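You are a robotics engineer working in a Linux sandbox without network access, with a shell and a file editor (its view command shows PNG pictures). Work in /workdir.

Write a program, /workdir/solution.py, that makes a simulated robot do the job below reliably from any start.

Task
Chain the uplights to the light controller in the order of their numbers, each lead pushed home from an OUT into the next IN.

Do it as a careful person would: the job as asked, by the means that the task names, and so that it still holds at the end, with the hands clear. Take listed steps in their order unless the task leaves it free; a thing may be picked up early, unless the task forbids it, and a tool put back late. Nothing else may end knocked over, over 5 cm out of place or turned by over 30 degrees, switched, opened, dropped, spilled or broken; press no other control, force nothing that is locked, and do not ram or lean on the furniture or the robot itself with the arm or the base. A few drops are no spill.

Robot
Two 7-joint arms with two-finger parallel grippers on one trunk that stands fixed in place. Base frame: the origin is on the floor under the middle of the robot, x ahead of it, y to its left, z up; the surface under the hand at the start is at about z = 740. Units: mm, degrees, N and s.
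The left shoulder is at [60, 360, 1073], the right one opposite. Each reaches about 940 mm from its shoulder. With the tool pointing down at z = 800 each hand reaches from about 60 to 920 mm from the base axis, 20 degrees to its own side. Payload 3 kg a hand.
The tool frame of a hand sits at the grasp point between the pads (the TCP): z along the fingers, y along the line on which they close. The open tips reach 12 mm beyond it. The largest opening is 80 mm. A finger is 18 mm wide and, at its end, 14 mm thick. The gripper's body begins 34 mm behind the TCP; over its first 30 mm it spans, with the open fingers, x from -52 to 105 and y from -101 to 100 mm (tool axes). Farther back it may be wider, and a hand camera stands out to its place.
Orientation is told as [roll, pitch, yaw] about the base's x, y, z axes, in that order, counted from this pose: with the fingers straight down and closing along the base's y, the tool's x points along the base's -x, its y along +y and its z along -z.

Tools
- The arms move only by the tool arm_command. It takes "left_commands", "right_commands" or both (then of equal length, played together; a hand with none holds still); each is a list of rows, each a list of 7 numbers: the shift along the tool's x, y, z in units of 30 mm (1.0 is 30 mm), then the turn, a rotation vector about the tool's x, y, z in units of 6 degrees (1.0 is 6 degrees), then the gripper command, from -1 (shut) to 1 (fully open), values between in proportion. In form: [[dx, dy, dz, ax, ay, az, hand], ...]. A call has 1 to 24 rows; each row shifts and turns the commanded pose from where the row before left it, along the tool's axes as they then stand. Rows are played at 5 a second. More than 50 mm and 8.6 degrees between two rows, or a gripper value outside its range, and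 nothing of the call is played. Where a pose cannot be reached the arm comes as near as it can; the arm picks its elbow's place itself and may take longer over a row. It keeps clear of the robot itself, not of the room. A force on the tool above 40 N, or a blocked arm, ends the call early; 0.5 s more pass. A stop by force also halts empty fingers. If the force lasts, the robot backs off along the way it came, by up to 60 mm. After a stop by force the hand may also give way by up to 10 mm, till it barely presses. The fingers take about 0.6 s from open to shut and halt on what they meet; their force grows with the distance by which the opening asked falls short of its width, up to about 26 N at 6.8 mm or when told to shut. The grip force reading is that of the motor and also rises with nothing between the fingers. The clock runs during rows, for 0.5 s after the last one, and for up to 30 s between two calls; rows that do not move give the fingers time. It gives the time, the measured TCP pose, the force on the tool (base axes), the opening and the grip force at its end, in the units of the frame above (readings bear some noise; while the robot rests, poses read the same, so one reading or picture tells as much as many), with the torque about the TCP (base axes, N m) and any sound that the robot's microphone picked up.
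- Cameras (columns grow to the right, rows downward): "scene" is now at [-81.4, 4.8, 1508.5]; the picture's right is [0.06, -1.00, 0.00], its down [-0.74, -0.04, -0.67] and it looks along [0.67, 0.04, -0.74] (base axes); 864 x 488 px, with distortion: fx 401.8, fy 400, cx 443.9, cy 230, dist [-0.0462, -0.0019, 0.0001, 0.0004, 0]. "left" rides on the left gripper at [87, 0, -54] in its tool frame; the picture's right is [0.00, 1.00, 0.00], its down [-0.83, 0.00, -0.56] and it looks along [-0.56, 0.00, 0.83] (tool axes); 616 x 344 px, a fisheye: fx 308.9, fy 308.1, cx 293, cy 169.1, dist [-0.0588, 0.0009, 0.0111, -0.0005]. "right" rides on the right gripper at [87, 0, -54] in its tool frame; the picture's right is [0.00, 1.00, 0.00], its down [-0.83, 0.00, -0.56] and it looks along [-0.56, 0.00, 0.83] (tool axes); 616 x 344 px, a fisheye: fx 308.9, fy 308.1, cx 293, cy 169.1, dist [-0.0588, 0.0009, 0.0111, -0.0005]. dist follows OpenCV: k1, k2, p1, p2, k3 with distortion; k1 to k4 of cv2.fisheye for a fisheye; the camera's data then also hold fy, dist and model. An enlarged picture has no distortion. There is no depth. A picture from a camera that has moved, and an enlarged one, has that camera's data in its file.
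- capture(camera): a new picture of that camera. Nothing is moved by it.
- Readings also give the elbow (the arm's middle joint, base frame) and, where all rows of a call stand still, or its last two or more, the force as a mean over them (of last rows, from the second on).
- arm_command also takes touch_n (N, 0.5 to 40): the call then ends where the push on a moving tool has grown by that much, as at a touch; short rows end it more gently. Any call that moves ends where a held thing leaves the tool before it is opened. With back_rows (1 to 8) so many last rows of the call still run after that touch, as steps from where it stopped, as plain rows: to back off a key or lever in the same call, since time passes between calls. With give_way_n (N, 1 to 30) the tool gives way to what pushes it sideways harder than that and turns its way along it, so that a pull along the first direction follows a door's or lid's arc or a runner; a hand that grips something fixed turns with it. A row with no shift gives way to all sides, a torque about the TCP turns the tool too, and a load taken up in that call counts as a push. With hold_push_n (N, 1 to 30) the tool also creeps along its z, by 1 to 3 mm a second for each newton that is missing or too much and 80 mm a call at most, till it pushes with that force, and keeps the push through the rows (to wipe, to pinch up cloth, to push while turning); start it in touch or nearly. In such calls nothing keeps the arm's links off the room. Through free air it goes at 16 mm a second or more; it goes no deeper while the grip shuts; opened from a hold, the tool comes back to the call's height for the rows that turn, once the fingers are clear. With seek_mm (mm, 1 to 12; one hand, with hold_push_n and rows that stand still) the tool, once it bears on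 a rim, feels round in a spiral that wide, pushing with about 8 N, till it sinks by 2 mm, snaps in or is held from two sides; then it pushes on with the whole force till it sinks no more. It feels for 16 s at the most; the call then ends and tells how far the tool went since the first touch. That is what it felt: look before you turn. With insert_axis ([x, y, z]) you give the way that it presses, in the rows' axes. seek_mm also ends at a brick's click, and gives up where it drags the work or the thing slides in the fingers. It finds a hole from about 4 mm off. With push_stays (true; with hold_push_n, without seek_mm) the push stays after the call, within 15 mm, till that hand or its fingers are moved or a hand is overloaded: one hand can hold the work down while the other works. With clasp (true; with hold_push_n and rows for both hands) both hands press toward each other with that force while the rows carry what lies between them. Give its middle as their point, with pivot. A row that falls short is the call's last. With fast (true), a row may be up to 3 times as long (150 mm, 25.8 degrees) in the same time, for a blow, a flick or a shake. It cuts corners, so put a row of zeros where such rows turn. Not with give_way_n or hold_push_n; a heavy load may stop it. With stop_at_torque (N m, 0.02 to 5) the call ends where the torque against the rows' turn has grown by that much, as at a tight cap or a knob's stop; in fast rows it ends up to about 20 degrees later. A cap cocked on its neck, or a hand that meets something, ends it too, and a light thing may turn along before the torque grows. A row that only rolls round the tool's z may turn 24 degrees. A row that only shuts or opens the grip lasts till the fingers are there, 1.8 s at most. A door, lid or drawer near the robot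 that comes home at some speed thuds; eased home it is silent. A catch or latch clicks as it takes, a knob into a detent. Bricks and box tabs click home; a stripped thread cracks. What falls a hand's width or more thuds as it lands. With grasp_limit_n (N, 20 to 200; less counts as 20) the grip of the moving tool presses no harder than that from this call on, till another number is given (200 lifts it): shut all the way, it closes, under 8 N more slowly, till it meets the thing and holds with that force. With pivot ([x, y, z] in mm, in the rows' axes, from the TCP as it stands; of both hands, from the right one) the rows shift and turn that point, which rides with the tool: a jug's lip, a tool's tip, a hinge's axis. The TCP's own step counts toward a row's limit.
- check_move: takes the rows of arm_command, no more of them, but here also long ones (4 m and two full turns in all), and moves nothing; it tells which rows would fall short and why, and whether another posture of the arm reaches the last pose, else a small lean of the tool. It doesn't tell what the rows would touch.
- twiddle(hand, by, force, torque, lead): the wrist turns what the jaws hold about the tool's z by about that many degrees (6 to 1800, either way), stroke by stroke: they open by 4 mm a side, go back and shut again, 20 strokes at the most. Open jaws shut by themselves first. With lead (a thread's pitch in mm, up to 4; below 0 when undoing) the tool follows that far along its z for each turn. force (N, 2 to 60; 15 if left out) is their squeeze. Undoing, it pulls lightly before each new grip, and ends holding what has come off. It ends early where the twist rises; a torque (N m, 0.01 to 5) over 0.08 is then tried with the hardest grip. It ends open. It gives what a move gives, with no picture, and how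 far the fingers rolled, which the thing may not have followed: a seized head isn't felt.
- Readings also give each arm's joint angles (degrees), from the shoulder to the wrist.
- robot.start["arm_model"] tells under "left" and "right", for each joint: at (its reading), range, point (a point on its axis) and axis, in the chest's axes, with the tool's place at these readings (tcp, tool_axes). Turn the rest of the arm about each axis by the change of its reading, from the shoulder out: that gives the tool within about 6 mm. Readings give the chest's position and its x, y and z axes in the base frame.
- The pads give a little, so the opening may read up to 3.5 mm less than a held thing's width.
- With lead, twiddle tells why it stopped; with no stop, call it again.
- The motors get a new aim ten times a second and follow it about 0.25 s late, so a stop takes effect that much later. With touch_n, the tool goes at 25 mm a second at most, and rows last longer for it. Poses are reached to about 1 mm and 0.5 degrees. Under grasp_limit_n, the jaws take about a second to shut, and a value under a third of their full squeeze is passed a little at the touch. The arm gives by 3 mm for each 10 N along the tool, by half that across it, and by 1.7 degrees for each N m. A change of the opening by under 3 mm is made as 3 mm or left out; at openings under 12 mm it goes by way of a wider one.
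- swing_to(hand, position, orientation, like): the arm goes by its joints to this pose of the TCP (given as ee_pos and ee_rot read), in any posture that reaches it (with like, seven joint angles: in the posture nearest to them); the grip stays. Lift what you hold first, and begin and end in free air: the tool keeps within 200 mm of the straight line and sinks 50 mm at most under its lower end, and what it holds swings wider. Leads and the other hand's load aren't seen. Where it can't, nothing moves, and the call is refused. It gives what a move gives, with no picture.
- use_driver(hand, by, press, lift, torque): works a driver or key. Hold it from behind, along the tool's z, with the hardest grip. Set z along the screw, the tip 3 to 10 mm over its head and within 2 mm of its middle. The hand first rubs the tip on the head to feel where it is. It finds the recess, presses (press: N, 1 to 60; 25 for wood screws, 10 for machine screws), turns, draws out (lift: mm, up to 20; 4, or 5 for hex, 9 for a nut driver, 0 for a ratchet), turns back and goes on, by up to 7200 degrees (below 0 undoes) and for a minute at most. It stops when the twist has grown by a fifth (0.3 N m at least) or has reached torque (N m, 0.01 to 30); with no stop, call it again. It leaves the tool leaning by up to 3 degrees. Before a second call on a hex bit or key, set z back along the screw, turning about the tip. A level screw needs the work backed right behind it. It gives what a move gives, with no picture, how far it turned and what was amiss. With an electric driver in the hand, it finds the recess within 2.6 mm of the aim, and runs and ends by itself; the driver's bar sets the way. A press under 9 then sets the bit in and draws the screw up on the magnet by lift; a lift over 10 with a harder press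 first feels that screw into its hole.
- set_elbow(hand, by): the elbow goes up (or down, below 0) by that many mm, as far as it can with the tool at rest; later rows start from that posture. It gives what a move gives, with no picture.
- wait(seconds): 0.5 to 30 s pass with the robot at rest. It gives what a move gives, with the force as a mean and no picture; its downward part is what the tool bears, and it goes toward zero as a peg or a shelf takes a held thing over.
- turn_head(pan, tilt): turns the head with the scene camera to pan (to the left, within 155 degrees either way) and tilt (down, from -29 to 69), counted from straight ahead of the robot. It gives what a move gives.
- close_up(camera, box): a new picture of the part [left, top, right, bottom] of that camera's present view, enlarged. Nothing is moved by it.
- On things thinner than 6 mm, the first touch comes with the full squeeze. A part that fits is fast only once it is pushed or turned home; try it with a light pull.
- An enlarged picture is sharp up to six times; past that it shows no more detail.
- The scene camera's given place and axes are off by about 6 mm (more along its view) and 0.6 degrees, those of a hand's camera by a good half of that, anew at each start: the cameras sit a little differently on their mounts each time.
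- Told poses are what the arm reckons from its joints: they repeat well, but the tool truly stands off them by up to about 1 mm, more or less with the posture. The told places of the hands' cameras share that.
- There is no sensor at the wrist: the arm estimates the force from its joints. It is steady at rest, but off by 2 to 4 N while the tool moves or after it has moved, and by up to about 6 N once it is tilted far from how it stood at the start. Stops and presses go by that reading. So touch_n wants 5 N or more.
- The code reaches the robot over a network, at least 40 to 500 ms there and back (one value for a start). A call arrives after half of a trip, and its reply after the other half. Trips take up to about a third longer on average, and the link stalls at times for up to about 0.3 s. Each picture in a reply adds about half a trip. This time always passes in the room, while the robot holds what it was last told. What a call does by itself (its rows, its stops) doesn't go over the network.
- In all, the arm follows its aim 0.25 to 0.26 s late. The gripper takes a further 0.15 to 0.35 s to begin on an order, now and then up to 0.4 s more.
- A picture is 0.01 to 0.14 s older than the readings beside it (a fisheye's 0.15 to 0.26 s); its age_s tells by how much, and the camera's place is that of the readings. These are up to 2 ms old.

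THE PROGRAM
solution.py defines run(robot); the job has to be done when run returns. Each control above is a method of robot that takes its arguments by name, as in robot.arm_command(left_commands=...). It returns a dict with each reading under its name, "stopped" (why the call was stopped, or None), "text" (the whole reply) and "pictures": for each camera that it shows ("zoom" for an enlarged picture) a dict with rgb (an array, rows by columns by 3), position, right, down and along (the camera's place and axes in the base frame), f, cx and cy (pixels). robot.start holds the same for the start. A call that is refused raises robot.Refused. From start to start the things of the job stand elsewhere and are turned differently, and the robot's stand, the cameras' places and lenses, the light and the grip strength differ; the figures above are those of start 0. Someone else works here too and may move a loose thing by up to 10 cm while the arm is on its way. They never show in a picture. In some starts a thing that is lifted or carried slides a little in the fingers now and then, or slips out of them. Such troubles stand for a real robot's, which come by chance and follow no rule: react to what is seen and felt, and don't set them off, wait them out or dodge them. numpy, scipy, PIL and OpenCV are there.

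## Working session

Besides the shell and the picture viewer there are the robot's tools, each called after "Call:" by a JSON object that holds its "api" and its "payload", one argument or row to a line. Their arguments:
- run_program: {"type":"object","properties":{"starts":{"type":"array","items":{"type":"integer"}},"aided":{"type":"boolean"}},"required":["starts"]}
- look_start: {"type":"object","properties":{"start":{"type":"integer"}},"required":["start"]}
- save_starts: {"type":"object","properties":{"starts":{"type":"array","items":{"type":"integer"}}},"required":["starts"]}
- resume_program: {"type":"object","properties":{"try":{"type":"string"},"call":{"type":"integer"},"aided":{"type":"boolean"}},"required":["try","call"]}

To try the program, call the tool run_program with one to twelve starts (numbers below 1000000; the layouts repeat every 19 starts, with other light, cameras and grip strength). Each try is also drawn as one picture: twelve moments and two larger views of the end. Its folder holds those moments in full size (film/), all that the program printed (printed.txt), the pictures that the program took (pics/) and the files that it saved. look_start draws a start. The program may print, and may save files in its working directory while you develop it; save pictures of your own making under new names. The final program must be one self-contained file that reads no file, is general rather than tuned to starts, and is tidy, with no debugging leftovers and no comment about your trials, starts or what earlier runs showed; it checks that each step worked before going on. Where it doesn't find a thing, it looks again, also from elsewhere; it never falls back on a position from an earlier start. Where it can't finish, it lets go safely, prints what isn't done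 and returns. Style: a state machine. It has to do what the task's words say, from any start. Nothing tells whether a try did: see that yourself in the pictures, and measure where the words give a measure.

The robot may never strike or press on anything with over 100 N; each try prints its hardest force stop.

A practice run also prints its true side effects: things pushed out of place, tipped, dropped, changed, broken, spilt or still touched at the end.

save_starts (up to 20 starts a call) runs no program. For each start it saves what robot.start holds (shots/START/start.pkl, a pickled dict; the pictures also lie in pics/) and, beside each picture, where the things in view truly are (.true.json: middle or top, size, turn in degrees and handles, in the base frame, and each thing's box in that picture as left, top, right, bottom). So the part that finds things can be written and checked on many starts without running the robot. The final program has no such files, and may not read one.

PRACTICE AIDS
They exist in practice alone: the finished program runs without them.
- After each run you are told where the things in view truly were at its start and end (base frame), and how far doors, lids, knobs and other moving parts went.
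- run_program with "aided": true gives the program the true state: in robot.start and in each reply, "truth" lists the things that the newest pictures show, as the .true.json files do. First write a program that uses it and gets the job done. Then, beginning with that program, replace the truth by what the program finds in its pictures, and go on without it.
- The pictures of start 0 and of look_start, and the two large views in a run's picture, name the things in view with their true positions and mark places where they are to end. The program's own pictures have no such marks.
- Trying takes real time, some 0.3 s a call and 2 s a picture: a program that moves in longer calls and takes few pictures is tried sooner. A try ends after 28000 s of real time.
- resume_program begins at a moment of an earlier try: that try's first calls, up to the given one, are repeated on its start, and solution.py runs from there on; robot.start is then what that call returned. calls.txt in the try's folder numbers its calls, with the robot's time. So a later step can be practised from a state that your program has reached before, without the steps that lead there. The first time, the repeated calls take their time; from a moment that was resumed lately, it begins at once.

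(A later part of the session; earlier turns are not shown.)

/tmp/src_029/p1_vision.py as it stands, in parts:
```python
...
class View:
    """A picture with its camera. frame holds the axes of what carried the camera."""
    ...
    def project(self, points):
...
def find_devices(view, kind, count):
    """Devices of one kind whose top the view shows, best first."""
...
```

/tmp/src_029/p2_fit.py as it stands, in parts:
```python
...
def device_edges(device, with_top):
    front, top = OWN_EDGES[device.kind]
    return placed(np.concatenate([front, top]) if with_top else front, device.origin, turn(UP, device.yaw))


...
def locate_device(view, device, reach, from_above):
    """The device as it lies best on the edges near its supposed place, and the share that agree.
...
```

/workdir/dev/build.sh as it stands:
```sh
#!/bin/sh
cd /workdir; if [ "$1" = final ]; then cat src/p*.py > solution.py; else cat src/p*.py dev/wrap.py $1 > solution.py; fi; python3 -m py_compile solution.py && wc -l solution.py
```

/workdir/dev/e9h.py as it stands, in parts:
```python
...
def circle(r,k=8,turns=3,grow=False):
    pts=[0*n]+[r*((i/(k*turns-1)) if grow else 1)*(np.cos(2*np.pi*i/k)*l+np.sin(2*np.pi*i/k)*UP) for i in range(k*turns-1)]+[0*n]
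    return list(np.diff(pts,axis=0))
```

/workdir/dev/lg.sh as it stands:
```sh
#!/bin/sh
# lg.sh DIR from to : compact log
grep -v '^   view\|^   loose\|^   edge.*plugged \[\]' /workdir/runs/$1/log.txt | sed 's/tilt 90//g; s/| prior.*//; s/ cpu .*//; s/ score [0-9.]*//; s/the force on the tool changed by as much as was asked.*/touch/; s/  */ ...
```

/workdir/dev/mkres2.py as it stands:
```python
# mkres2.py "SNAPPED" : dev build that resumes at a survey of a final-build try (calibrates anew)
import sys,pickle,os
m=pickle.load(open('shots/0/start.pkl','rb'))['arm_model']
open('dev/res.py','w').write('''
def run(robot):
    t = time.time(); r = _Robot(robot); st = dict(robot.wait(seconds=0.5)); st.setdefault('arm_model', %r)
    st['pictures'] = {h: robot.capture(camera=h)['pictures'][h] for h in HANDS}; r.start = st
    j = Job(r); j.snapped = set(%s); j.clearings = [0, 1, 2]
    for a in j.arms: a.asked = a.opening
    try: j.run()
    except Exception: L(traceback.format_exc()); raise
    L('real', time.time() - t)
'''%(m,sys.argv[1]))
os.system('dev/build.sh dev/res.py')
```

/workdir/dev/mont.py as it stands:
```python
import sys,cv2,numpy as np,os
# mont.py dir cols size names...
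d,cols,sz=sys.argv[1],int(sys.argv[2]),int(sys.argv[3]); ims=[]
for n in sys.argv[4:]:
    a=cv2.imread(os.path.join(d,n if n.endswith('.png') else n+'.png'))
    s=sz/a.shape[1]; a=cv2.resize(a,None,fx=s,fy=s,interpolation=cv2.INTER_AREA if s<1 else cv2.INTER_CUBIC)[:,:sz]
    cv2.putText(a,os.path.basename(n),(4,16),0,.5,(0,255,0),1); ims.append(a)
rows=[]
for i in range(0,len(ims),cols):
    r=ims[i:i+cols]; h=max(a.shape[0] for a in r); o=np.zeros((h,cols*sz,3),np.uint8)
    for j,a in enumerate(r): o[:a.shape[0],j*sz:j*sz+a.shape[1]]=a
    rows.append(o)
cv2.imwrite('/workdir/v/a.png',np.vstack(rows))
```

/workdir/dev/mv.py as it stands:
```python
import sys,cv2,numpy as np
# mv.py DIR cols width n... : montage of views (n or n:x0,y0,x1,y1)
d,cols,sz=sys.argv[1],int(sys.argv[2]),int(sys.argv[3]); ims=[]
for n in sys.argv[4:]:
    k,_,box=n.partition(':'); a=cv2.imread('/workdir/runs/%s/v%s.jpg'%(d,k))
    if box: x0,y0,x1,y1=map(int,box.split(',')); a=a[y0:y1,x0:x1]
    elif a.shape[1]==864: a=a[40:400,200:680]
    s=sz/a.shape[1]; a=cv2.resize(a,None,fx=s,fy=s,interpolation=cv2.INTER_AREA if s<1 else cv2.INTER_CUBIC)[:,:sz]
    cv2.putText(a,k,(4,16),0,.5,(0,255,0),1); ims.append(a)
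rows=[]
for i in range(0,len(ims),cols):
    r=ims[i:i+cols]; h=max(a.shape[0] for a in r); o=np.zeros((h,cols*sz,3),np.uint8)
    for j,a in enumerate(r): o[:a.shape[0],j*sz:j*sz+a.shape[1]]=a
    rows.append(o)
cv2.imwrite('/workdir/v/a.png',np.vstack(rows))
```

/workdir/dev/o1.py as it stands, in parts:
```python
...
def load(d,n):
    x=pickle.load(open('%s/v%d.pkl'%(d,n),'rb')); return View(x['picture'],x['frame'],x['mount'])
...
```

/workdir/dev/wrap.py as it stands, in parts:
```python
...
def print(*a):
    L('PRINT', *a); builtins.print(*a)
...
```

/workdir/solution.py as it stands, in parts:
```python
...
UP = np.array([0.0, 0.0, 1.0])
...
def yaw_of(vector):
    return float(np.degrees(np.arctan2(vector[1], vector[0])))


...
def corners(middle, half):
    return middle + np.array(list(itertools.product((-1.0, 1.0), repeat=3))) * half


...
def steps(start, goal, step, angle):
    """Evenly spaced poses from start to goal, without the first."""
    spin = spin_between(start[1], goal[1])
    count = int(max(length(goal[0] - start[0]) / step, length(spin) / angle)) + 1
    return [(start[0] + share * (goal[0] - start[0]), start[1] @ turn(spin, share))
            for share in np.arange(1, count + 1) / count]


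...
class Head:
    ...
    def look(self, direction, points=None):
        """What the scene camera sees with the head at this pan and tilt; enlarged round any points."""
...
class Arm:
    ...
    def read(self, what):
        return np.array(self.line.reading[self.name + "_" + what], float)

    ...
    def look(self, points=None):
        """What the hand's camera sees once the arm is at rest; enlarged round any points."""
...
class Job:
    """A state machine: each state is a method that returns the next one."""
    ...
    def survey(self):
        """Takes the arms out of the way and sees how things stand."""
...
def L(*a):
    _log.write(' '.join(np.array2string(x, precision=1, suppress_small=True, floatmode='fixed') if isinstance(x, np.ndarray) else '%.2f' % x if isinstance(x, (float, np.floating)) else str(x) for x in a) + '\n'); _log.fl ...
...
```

View /workdir/v/a.png

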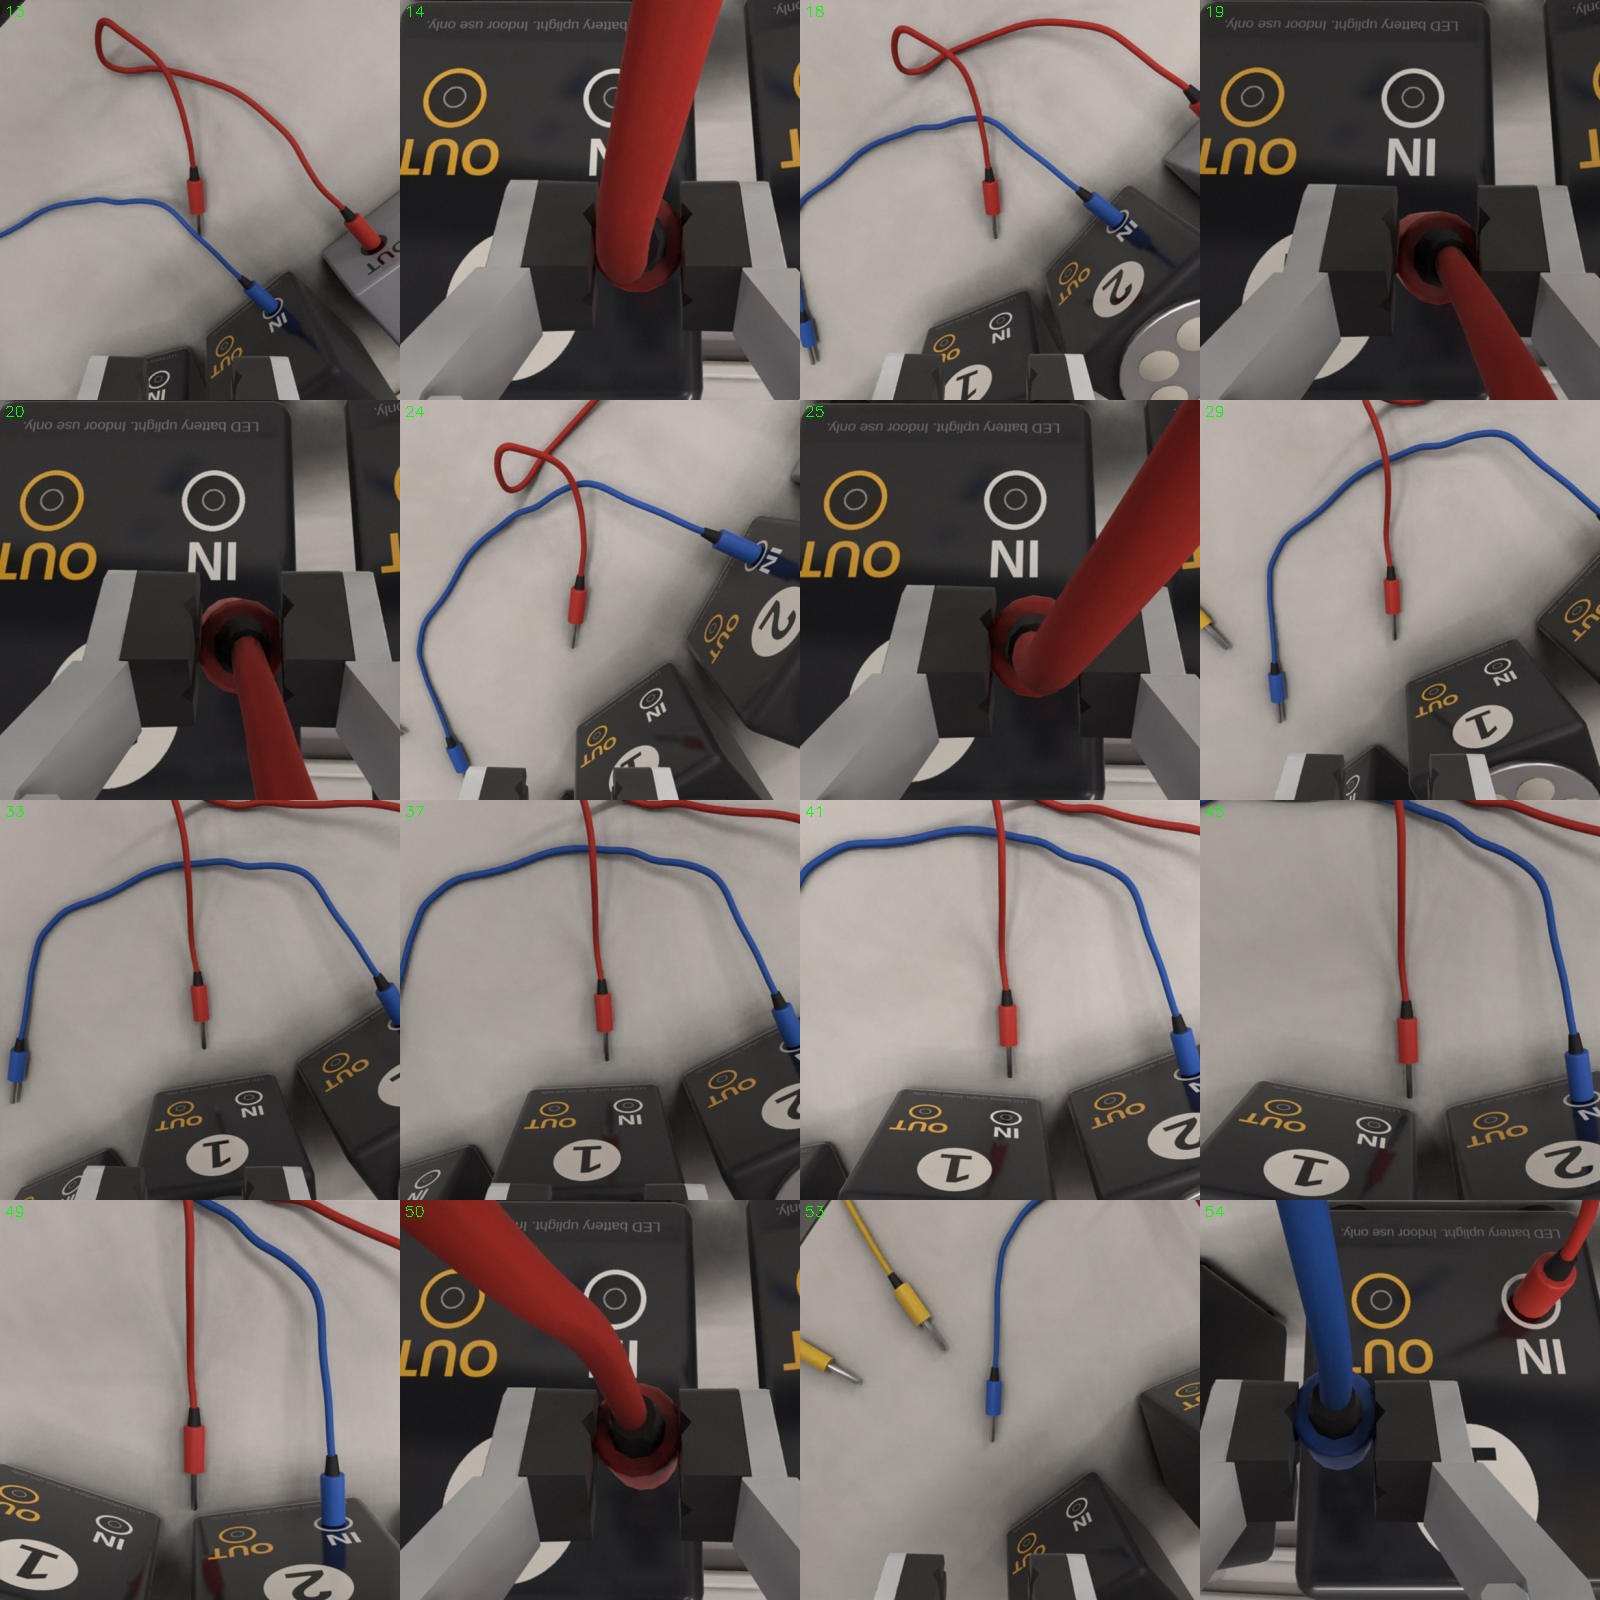

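```bash
cd /workdir && python3 dev/mont.py runs/029_start115/pics 2 800 129_zoom 163_zoom 183_zoom 208_zoom; ls runs/029_start115/film; python3 -c "
import json
for n in ('133','166','187'):
    j=json.load(open('runs/029_start115/pics/%s_zoom.json'%n)); print(n,{k:j[k] for k in ('position','right','along')})"
```

```text
00_0s.png
01_46s.png
02_98s.png
03_152s.png
04_245s.png
05_366s.png
06_484s.png
07_586s.png
08_670s.png
09_759s.png
10_935s.png
11_1111s.png
133 {'position': [657.9, 374.7, 1077.6], 'right': [0.3805, 0.9248, -0.0036], 'along': [0.376, -0.1583, -0.913]}
166 {'position': [594.9, -8.7, 1064.0], 'right': [-0.8643, 0.503, -0.0049], 'along': [0.2855, 0.4827, -0.828]}
187 {'position': [557.1, 94.9, 1078.2], 'right': [0.7068, 0.7074, 0.0003], 'along': [0.2922, -0.2915, -0.9109]}
```

View /workdir/v/a.png

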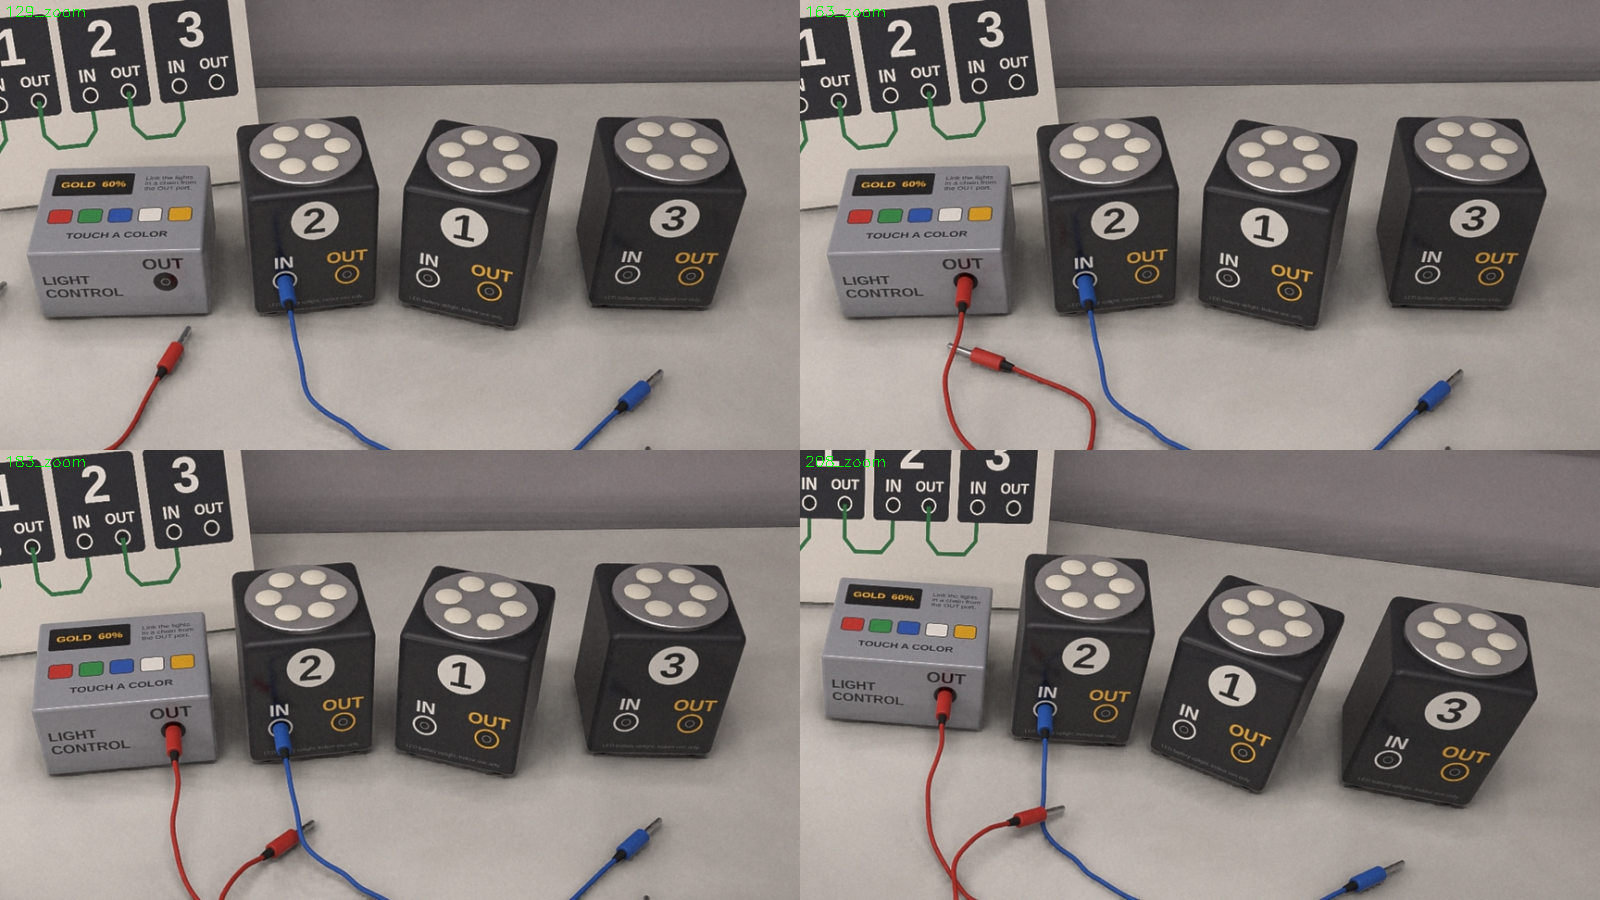

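```bash
cd /workdir && python3 dev/mkres2.py "[(0,'OUT'),(2,'IN')]" && cat >> solution.py <<'EOF'

_mv = Arm.move
def _move(s, *path, **o):
    j = _job[0]
    if j.state in ('take', 'lay_down'):
        for p in path:
            a = s.pose
            for q in steps(a, p, 70.0, 40.0):
                _mv(s, q, **o); L('   at', q[0], 'yaw', yaw_of(np.cross(q[1][:, 1], UP)), 'z', q[1][:, 2] * 10, 'F', s.read('ft_force'))
                j.head.look(j.head.direction, corners(np.array([620.0, 60.0, 760.0]), [130.0, 150.0, 20.0]))
    else: _mv(s, *path, **o)
Arm.move = _move
_lg = Job.let_go
def _stop(s):
    _lg(s); s.survey(); return s.report
Job.let_go = _stop
EOF
```

```text
2062 solution.py
```

Call:
{"api": "resume_program", "payload": {
  "try": "029_start115",
  "call": 130,
  "aided": true
}}

```text
start 115: the program ran to its end; ended at 360 s after 83 calls; force stops 0; side effects: none; picture: runs/031_start115/film.png
truly, at the start (base frame, mm): red lead middle [599.0, 282.0, 743.0]; red plug middle [753.0, 338.0, 747.0], turned -110.0 degrees; red plug middle [682.0, 141.0, 747.0], turned -110.0 degrees; blue lead middle [495.0, -200.0, 743.0]; blue plug middle [622.0, -95.0, 747.0], turned -90.0 degrees; blue plug middle [622.0, -305.0, 747.0], turned -90.0 degrees; yellow lead middle [410.0, -218.0, 738.0]; yellow plug middle [560.0, -153.0, 748.0], turned -106.0 degrees; yellow plug middle [502.0, -352.0, 747.0], turned -105.0 degrees; uplight middle [800.0, -341.0, 819.0], turned -93.0 degrees; uplight middle [787.0, -160.0, 819.0], turned -110.0 degrees
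truly, at the end (base frame, mm): red lead middle [548.0, 69.0, 766.0]; red plug middle [728.0, 135.0, 790.0], turned -84.0 degrees; red plug middle [615.0, 37.0, 748.0], turned -64.0 degrees; blue lead middle [577.0, -98.0, 754.0]; blue plug middle [729.0, 31.0, 790.0], turned -82.0 degrees; blue plug middle [622.0, -301.0, 748.0], turned -139.0 degrees; yellow lead middle [376.0, -330.0, 721.0]; yellow plug middle [518.0, -288.0, 748.0], turned -101.0 degrees; yellow plug middle [481.0, -382.0, 748.0], turned -78.0 degrees
Not done: no plug is home in the IN of uplight 1.
Not done: no plug is home in the OUT of uplight 1.
Not done: no plug is home in the OUT of uplight 2.
Not done: no plug is home in the IN of uplight 3.
```

```bash
cd /workdir && dev/lg.sh 031_start115 | sed -n '/calibrate_head/,$p' | grep -v "swing\|posture\|edge" | cut -c1-170; L=$(awk '/^== /{s=$2} /^   view/{if(s=="take"||s=="lay_down") printf "%s:0,0,864,486 ", $2}' runs/031_start115/log.txt); python3 dev/mv.py 031_start115 3 520 $L
```

```text
 calibrate_head [0.19, 4.43, -3.17, 0.0, 0.65, 0.71] 0.95
== survey #31 t 302.00
 devices 0:[736, 193] 0.8 () 1:[728, -139] -19.5 () 2:[741, 0] 7.8 () 3:[738, -339] -3.0 ()
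== plan #33 t 302.00
 errand red [680.4 141.3] 60.00 (1, 'IN') [[999], [202], [133, 55]]
 roll_and_twist 25.50 12.00 9.34 clear 12.16
== inspect #33 t 302.00 right (1, 'IN') red J [1, -44, 2, 139, 1, 85, 2] op 23.70
 fit_plug [677.8 140.8 747.3] 65.09 share 0.88 moved [-3.0 -0.5 -0.0] pitch -0.01 dyaw -2.41 err [-0.6 -0.1 -0.7] yaw 0.1 
 best_grasp [581.4 23.5 747.3] -4.21 0.00 5.00 cost 11.50 skew -69 gap 1.86 clear 48.30
 free_spot [692.8 50.8 747.3] -3.43
 shifting True lifting 4 place [529.1 60.6 753.8] top [524.9 114.9 969.0]
== take #36 t 312.80 right (1, 'IN') red J [80, 60, -74, 76, 57, 84, -49] op 23.70
 at [602.0 45.2 969.9] yaw 27.80 z [ 0.0 0.0 -10.0] F [-0.3 -0.3 1.4]
 at [566.4 23.5 930.0] yaw -4.21 z [ 0.0 0.0 -10.0] F [-0.6 -1.3 1.0]
 at [571.9 23.4 880.8] yaw -4.27 z [ 0.0 -0.0 -10.0] F [-0.4 -0.8 0.8]
 at [576.7 23.4 832.1] yaw -4.24 z [ 0.0 -0.0 -10.0] F [-0.3 -1.4 1.1]
 at [581.4 23.5 783.3] yaw -4.21 z [ -0.0 0.0 -10.0] F [-0.6 -1.1 1.5]
 at [576.6 17.1 756.3] yaw -4.21 z [ -0.0 -0.0 -10.0] F [-0.7 -0.6 0.2]
 at [544.4 -25.6 767.2] yaw -3.63 z [-1.3 -1.7 -9.8] F [ 0.0 0.5 -1.5]
 at [532.5 -41.3 803.1] yaw -3.30 z [-1.6 -2.1 -9.7] F [ 0.4 -1.2 -1.1]
 at [532.7 -41.5 858.5] yaw -3.62 z [-1.0 -1.4 -9.8] F [-0.5 -0.6 -0.1]
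 at [532.6 -41.4 913.7] yaw -4.01 z [ -0.5 -0.7 -10.0] F [ 0.3 0.3 -2.5]
 at [532.5 -41.3 969.0] yaw -4.21 z [ 0.0 0.0 -10.0] F [ 4.1 3.6 -5.9]
== lay_down #61 t 334.70 right (1, 'IN') red J [107, 62, -89, 115, 64, 78, -1] op 3.90
 at [530.8 11.8 968.4] yaw -4.21 z [ -0.0 0.0 -10.0] F [-0.7 -3.4 -1.3]
 at [527.9 63.3 968.7] yaw -3.82 z [ -0.0 0.0 -10.0] F [-0.5 -1.8 0.0]
 at [524.9 114.9 969.0] yaw -3.43 z [ -0.0 0.0 -10.0] F [-1.2 -2.7 -0.1]
 at [526.0 96.7 907.8] yaw -3.34 z [ -0.0 0.0 -10.0] F [ 0.2 -0.7 1.5]
 at [527.6 78.7 845.8] yaw -3.39 z [ -0.0 0.0 -10.0] F [-0.1 -1.3 1.9]
 at [529.1 60.6 783.8] yaw -3.43 z [ -0.0 0.0 -10.0] F [-0.7 -0.9 1.5]
== let_go #74 t 347.60 right (1, 'IN') red J [98, 77, -66, 101, 80, 65, 6] op 3.90
== survey #76 t 351.40
 devices 0:[731, 179] 6.2 () 1:[728, -139] -19.5 () 2:[741, 0] 7.8 () 3:[738, -339] -3.0 ()
== report #80 t 356.60
PRINT Not done: no plug is home in the IN of uplight 1.
PRINT Not done: no plug is home in the OUT of uplight 1.
PRINT Not done: no plug is home in the OUT of uplight 2.
PRINT Not done: no plug is home in the IN of uplight 3.
real 178.20
```

View /workdir/v/a.png

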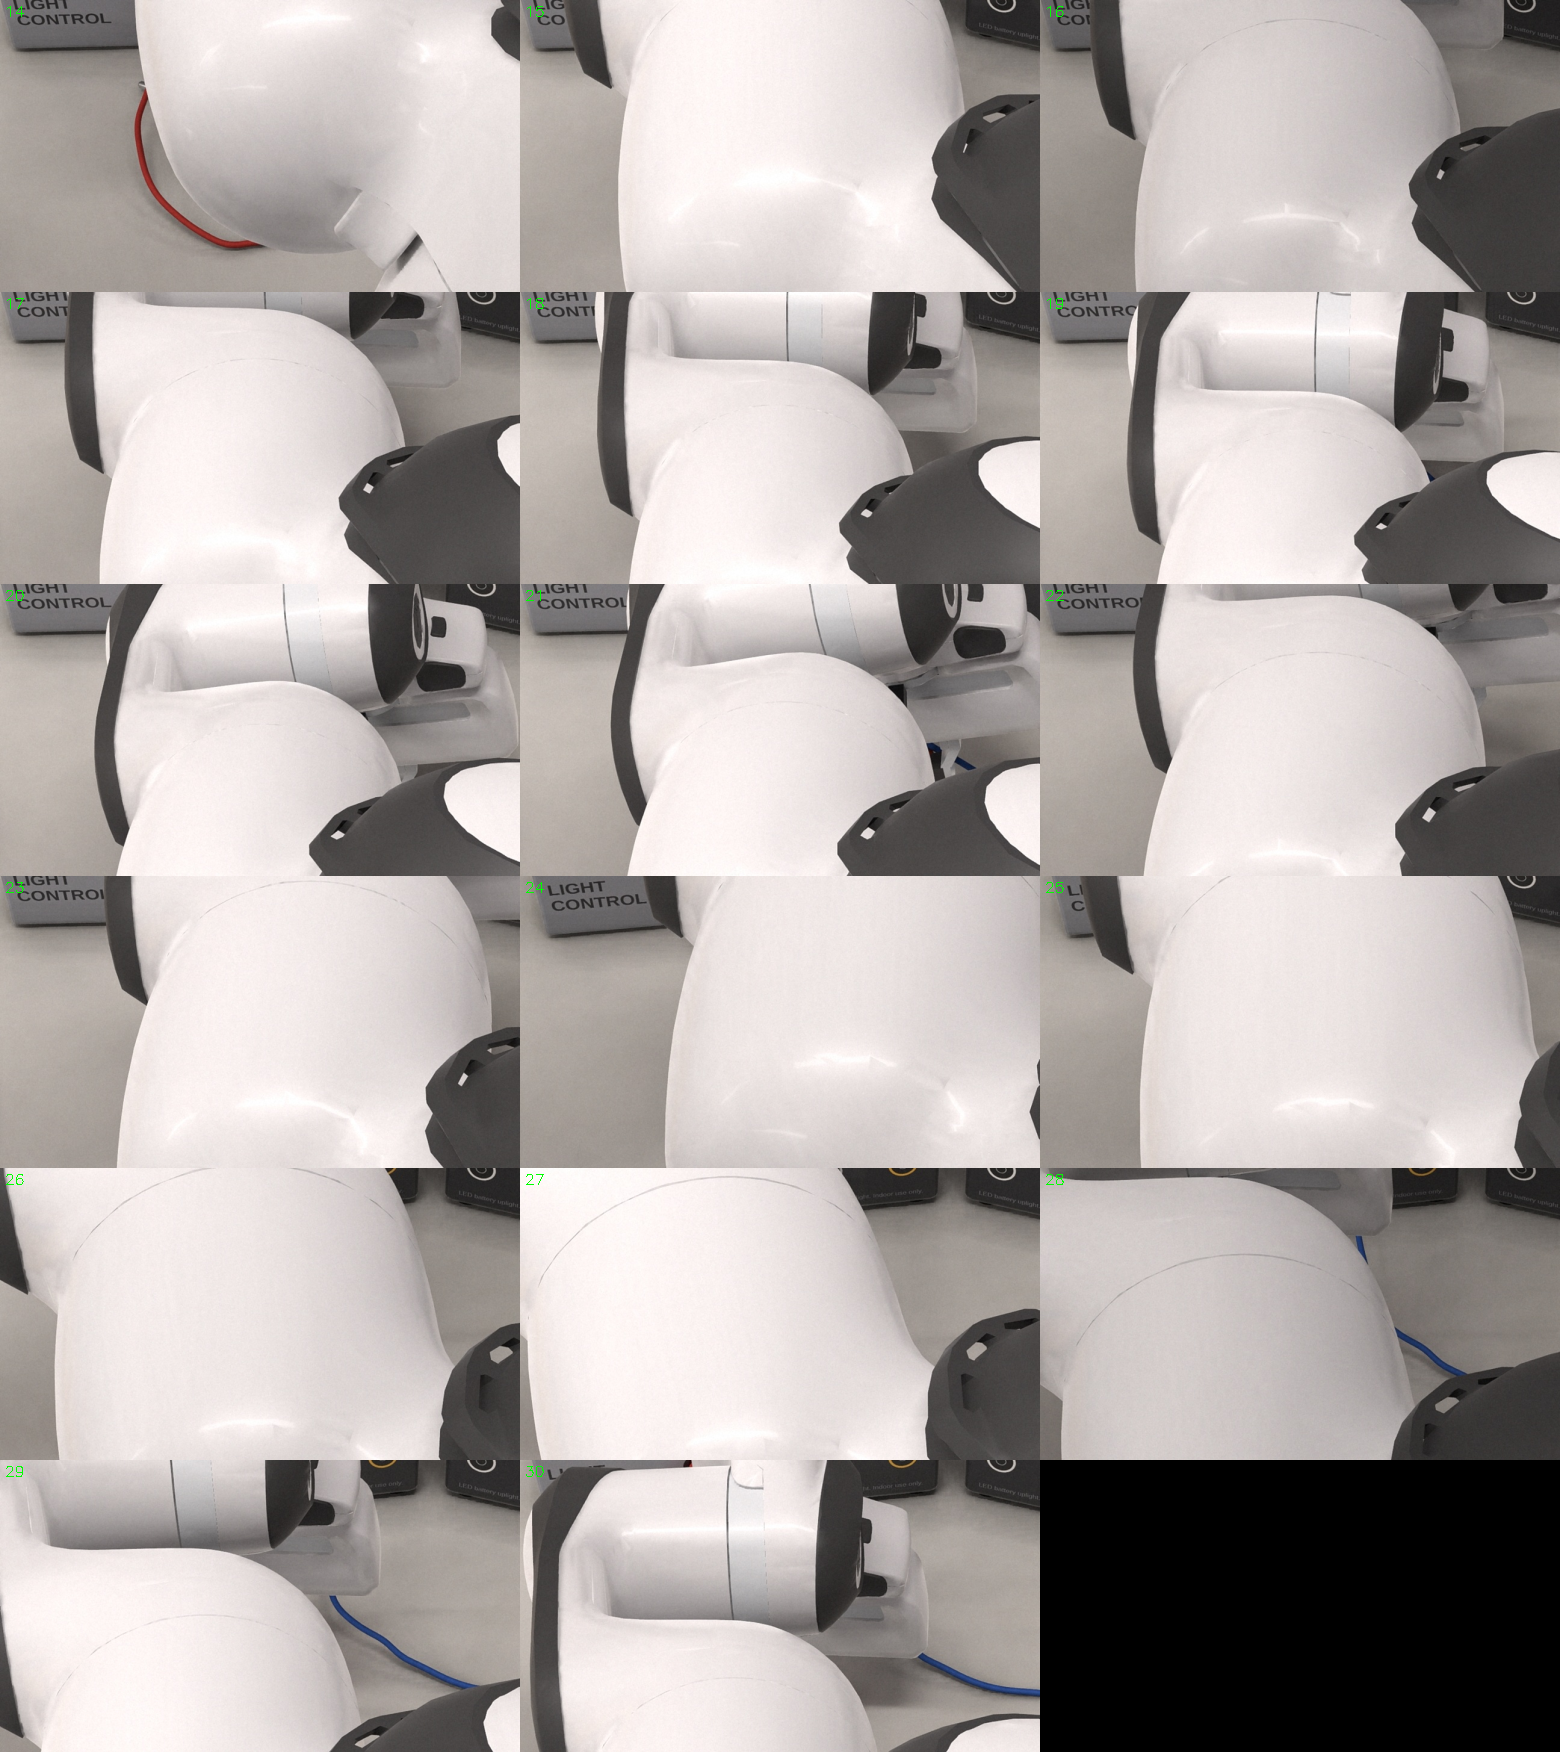

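```bash
cd /workdir && cat > dev/c1.py <<'EOF'
import pickle,glob,sys
for f in sorted(glob.glob('src/p*.py')): exec(open(f).read())
def V(d,n):
    p=pickle.load(open('runs/%s/v%d.pkl'%(d,n),'rb')); return View(p['picture'],p['frame'],p['mount'])
d='031_start115'
import re
for w in (11,31):
    wide,close=V(d,w),V(d,w+1)
    r=find_devices(wide,'controller',1)[0]; print('rough',r.origin,r.yaw)
    l,s=locate_device(close,r,8.0,True); print(l.origin,l.yaw,s)
    l2,s2=locate_device(close,l,8.0,True); print(l2.origin,l2.yaw,s2)
    a=close.picture['rgb'][:,:,::-1].copy(); a=cv2.resize(a,None,fx=2,fy=2)
    for dev,c in ((r,(0,255,255)),(l,(0,255,0))):
        for p in close.project(device_edges(dev,True)[:,0]): cv2.circle(a,(int(2*p[0]),int(2*p[1])),1,c,-1)
    cv2.imwrite('v/c%d.png'%w,a[250:750,:600])
cv2.imwrite('v/a.png',np.hstack([cv2.imread('v/c11.png'),cv2.imread('v/c31.png')]))
EOF
grep -n "view" runs/031_start115/log.txt | tail -4; python3 dev/c1.py
```

```text
141:   view 29
143:   view 30
147:   view 31
148:   view 32
rough [737.5 195.  740. ] 0.0
[736.36639111 192.53624777 739.97007278] 0.8149353366521993 0.8080357142857143
[736.41116385 192.54255861 739.93678577] 0.8179440474166128 0.8080357142857143
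rough [730.26637113 181.39909801 740.        ] 5.0
[730.81743686 179.36715303 739.96828719] 6.178282987315155 0.8125
[730.85989679 179.37080595 739.93565336] 6.183139707627698 0.8125
```

View /workdir/v/a.png

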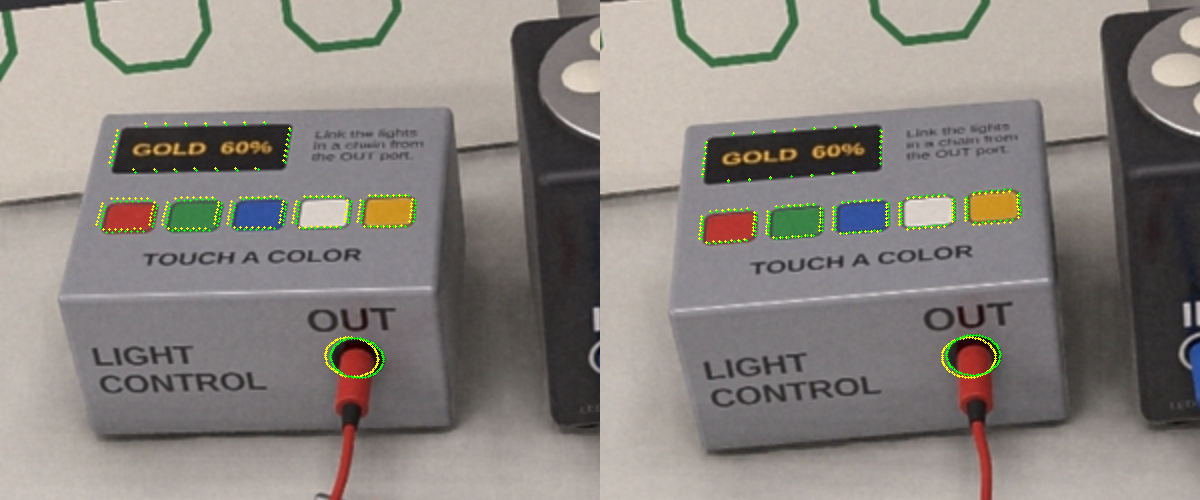

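```bash
cd /workdir && cat dev/ng.py; for r in 025 027 028; do echo $r; grep -h "best_grasp" runs/${r}_start*/log.txt | awk '{ if ($0 ~ /PROPER/) p++; else if ($0 ~ / 5.00 cost/) c++; else if ($0 ~ / 6.40 cost/) n++; else b++ } END {print "proper",p,"cord",c,"pin",n,"barrel",b}'; done; grep "best_grasp.* 5.00 cost" runs/02[578]_start*/log.txt | sed 's/log.txt: *best_grasp//; s/runs.//' | cut -c1-140
```

```text
# replays the grasp choice on saved inspect views and draws those that aren't proper (all with a 2nd arg)
import re,glob,sys,cv2,numpy as np,pickle
exec(open('dev/o1.py').read().split("if __name__")[0]); exec(open('src/p7_job.py').read())
ims=[]; J=Job(R)
for d in sorted(glob.glob('runs/%s'%sys.argv[1])):
    L=open(d+'/log.txt').read().split('\n'); v=None
    for i,l in enumerate(L):
        if l.startswith('== survey'): sv=i
        if l.startswith('   errand'): er=l
        if l.startswith('== inspect') and 'best_grasp' in ''.join(L[i:i+7]) and ('best_grasp None' in ''.join(L[i:i+7]) or 'skew' in ''.join(L[i:i+7])):
            vs=[int(k.split()[1]) for k in L[sv:i] if k.startswith('   view')]; k0=next(k for k in range(sv,i) if L[k].startswith('   devices'))
            vs=[int(k.split()[1]) for k in L[sv:k0] if k.startswith('   view')][-2:]
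            b=Bench(H(load(d,vs[0]),load(d,vs[1])),None,None); v=int(next(k for k in L[i:] if k.startswith('   view')).split()[1]); V=load(d,v)
            col=er.split()[1]; p=np.array(er.split('[')[1].split(']')[0].split(),float); old=min(b.loose[col],key=lambda q:length(q.front[:2]-p))
            G=Ground(V,*[(at-150.,at+150.) for at in old.middle[:2]],b.devices,1.5); f=[q for q in G.plugs(col) if length(q.middle-old.middle)<30][0]
            q=fit_plug(V,f,(3.0,3.0,0.1,0.1,5.0),(3.0,1.5))[0]; cord=cord_from(q,G.points()[col]); cl=clutter_round(q,cord,G,b)
            g=best_grasp(grasps_of(q,cord),J.arms[l.split()[5]=='right'],b.obstacles,cl,[]); p=q.front
            S=130; grid=level_grid((p[0]-S-50,p[0]+S-50),(p[1]-S,p[1]+S),745.,1.0)[::-1,::-1]
            a=np.uint8(np.clip(V.flat(grid)*V.shows(grid)[...,None],0,255))[:,:,::-1].copy(); px=lambda g:(int(p[1]+S-g[1]),int(p[0]+S-50-g[0]))
            for c in cord: cv2.circle(a,px(c),1,(255,255,255),-1)
            if g:
                for s in (-1,1): cv2.polylines(a,[np.int32([px(g.point+turn(UP,g.yaw)@[x,s*(g.opening/2+y),0]) for x,y in ((-9,0),(9,0),(9,14),(-9,14))])],True,(0,255,0),1)
                cv2.putText(a,'t%d c%.1f gap %.1f%s'%(g.tilt,g.cost,g.gap(cl),' P'*bool(g.proper)),(3,254),0,.45,(255,0,255),1)
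            cv2.putText(a,'%s v%d'%(d[5:].replace('_start',' '),v),(3,14),0,.45,(0,255,0),1); ims.append(cv2.resize(a,(260,260)))
C=6; ims+=[ims[0]*0]*(-len(ims)%C); cv2.imwrite('v/a.png',np.vstack([np.hstack(ims[i:i+C]) for i in range(0,len(ims),C)]))
025
proper  cord 6 pin  barrel 104
027
proper 81 cord 3 pin 1 barrel 7
028
proper 92 cord 6 pin 4 barrel 6
025_start39/ [626.2  38.9 747.3] 48.77 0.00 5.00 cost 5.70 gap 0.74 clear 13.10
025_start41/ [571.8 -78.4 747.3] -33.29 28.00 5.00 cost 6.00 gap 7.57 clear 13.80
025_start42/ [ 663.4 -269.4  747.3] -16.31 28.00 5.00 cost 4.50 gap 82.42 clear 6.78
025_start45/ [ 613.7 -148.6  747.3] 1.73 28.00 5.00 cost 5.40 gap 31.67 clear 8.55
025_start46/ [590.7   1.8 747.3] -0.37 28.00 5.00 cost 3.30 gap 4.86 clear 13.80
025_start49/ [ 684.6 -145.9  747.3] -29.63 28.00 5.00 cost 4.50 gap 38.83 clear 10.62
027_start51/ [521.6 239.5 747.3] 9.12 28.00 5.00 cost 7.90 skew -3 gap 3.09 clear 13.80
027_start56/ [490.2 -15.6 747.3] 0.83 28.00 5.00 cost 7.30 skew 4 gap 7.61 clear 13.80
027_start58/ [625.0  37.9 747.3] 48.25 0.00 5.00 cost 9.70 skew -16 gap -1.69 clear 16.18
028_start0/ [458.1  94.7 747.3] -12.85 28.00 5.00 cost 10.00 skew -33 gap 5.74 clear 13.80
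028_start1/ [627.4  40.2 747.3] 50.01 0.00 5.00 cost 9.70 skew -17 gap 4.39 clear 11.34
028_start13/ [513.2 235.9 747.3] 8.46 28.00 5.00 cost 8.20 skew -3 gap 5.65 clear 13.80
028_start2/ [ 607.6 -181.4  747.3] -3.66 28.00 5.00 cost 7.90 skew 0 gap 3.29 clear 13.80
028_start4/ [ 640.3 -258.4  747.3] -19.15 28.00 5.00 cost 9.10 skew 8 gap 77.28 clear 7.30
028_start7/ [ 613.3 -149.8  747.3] 2.20 28.00 5.00 cost 9.40 skew 5 gap 36.33 clear 9.62
```

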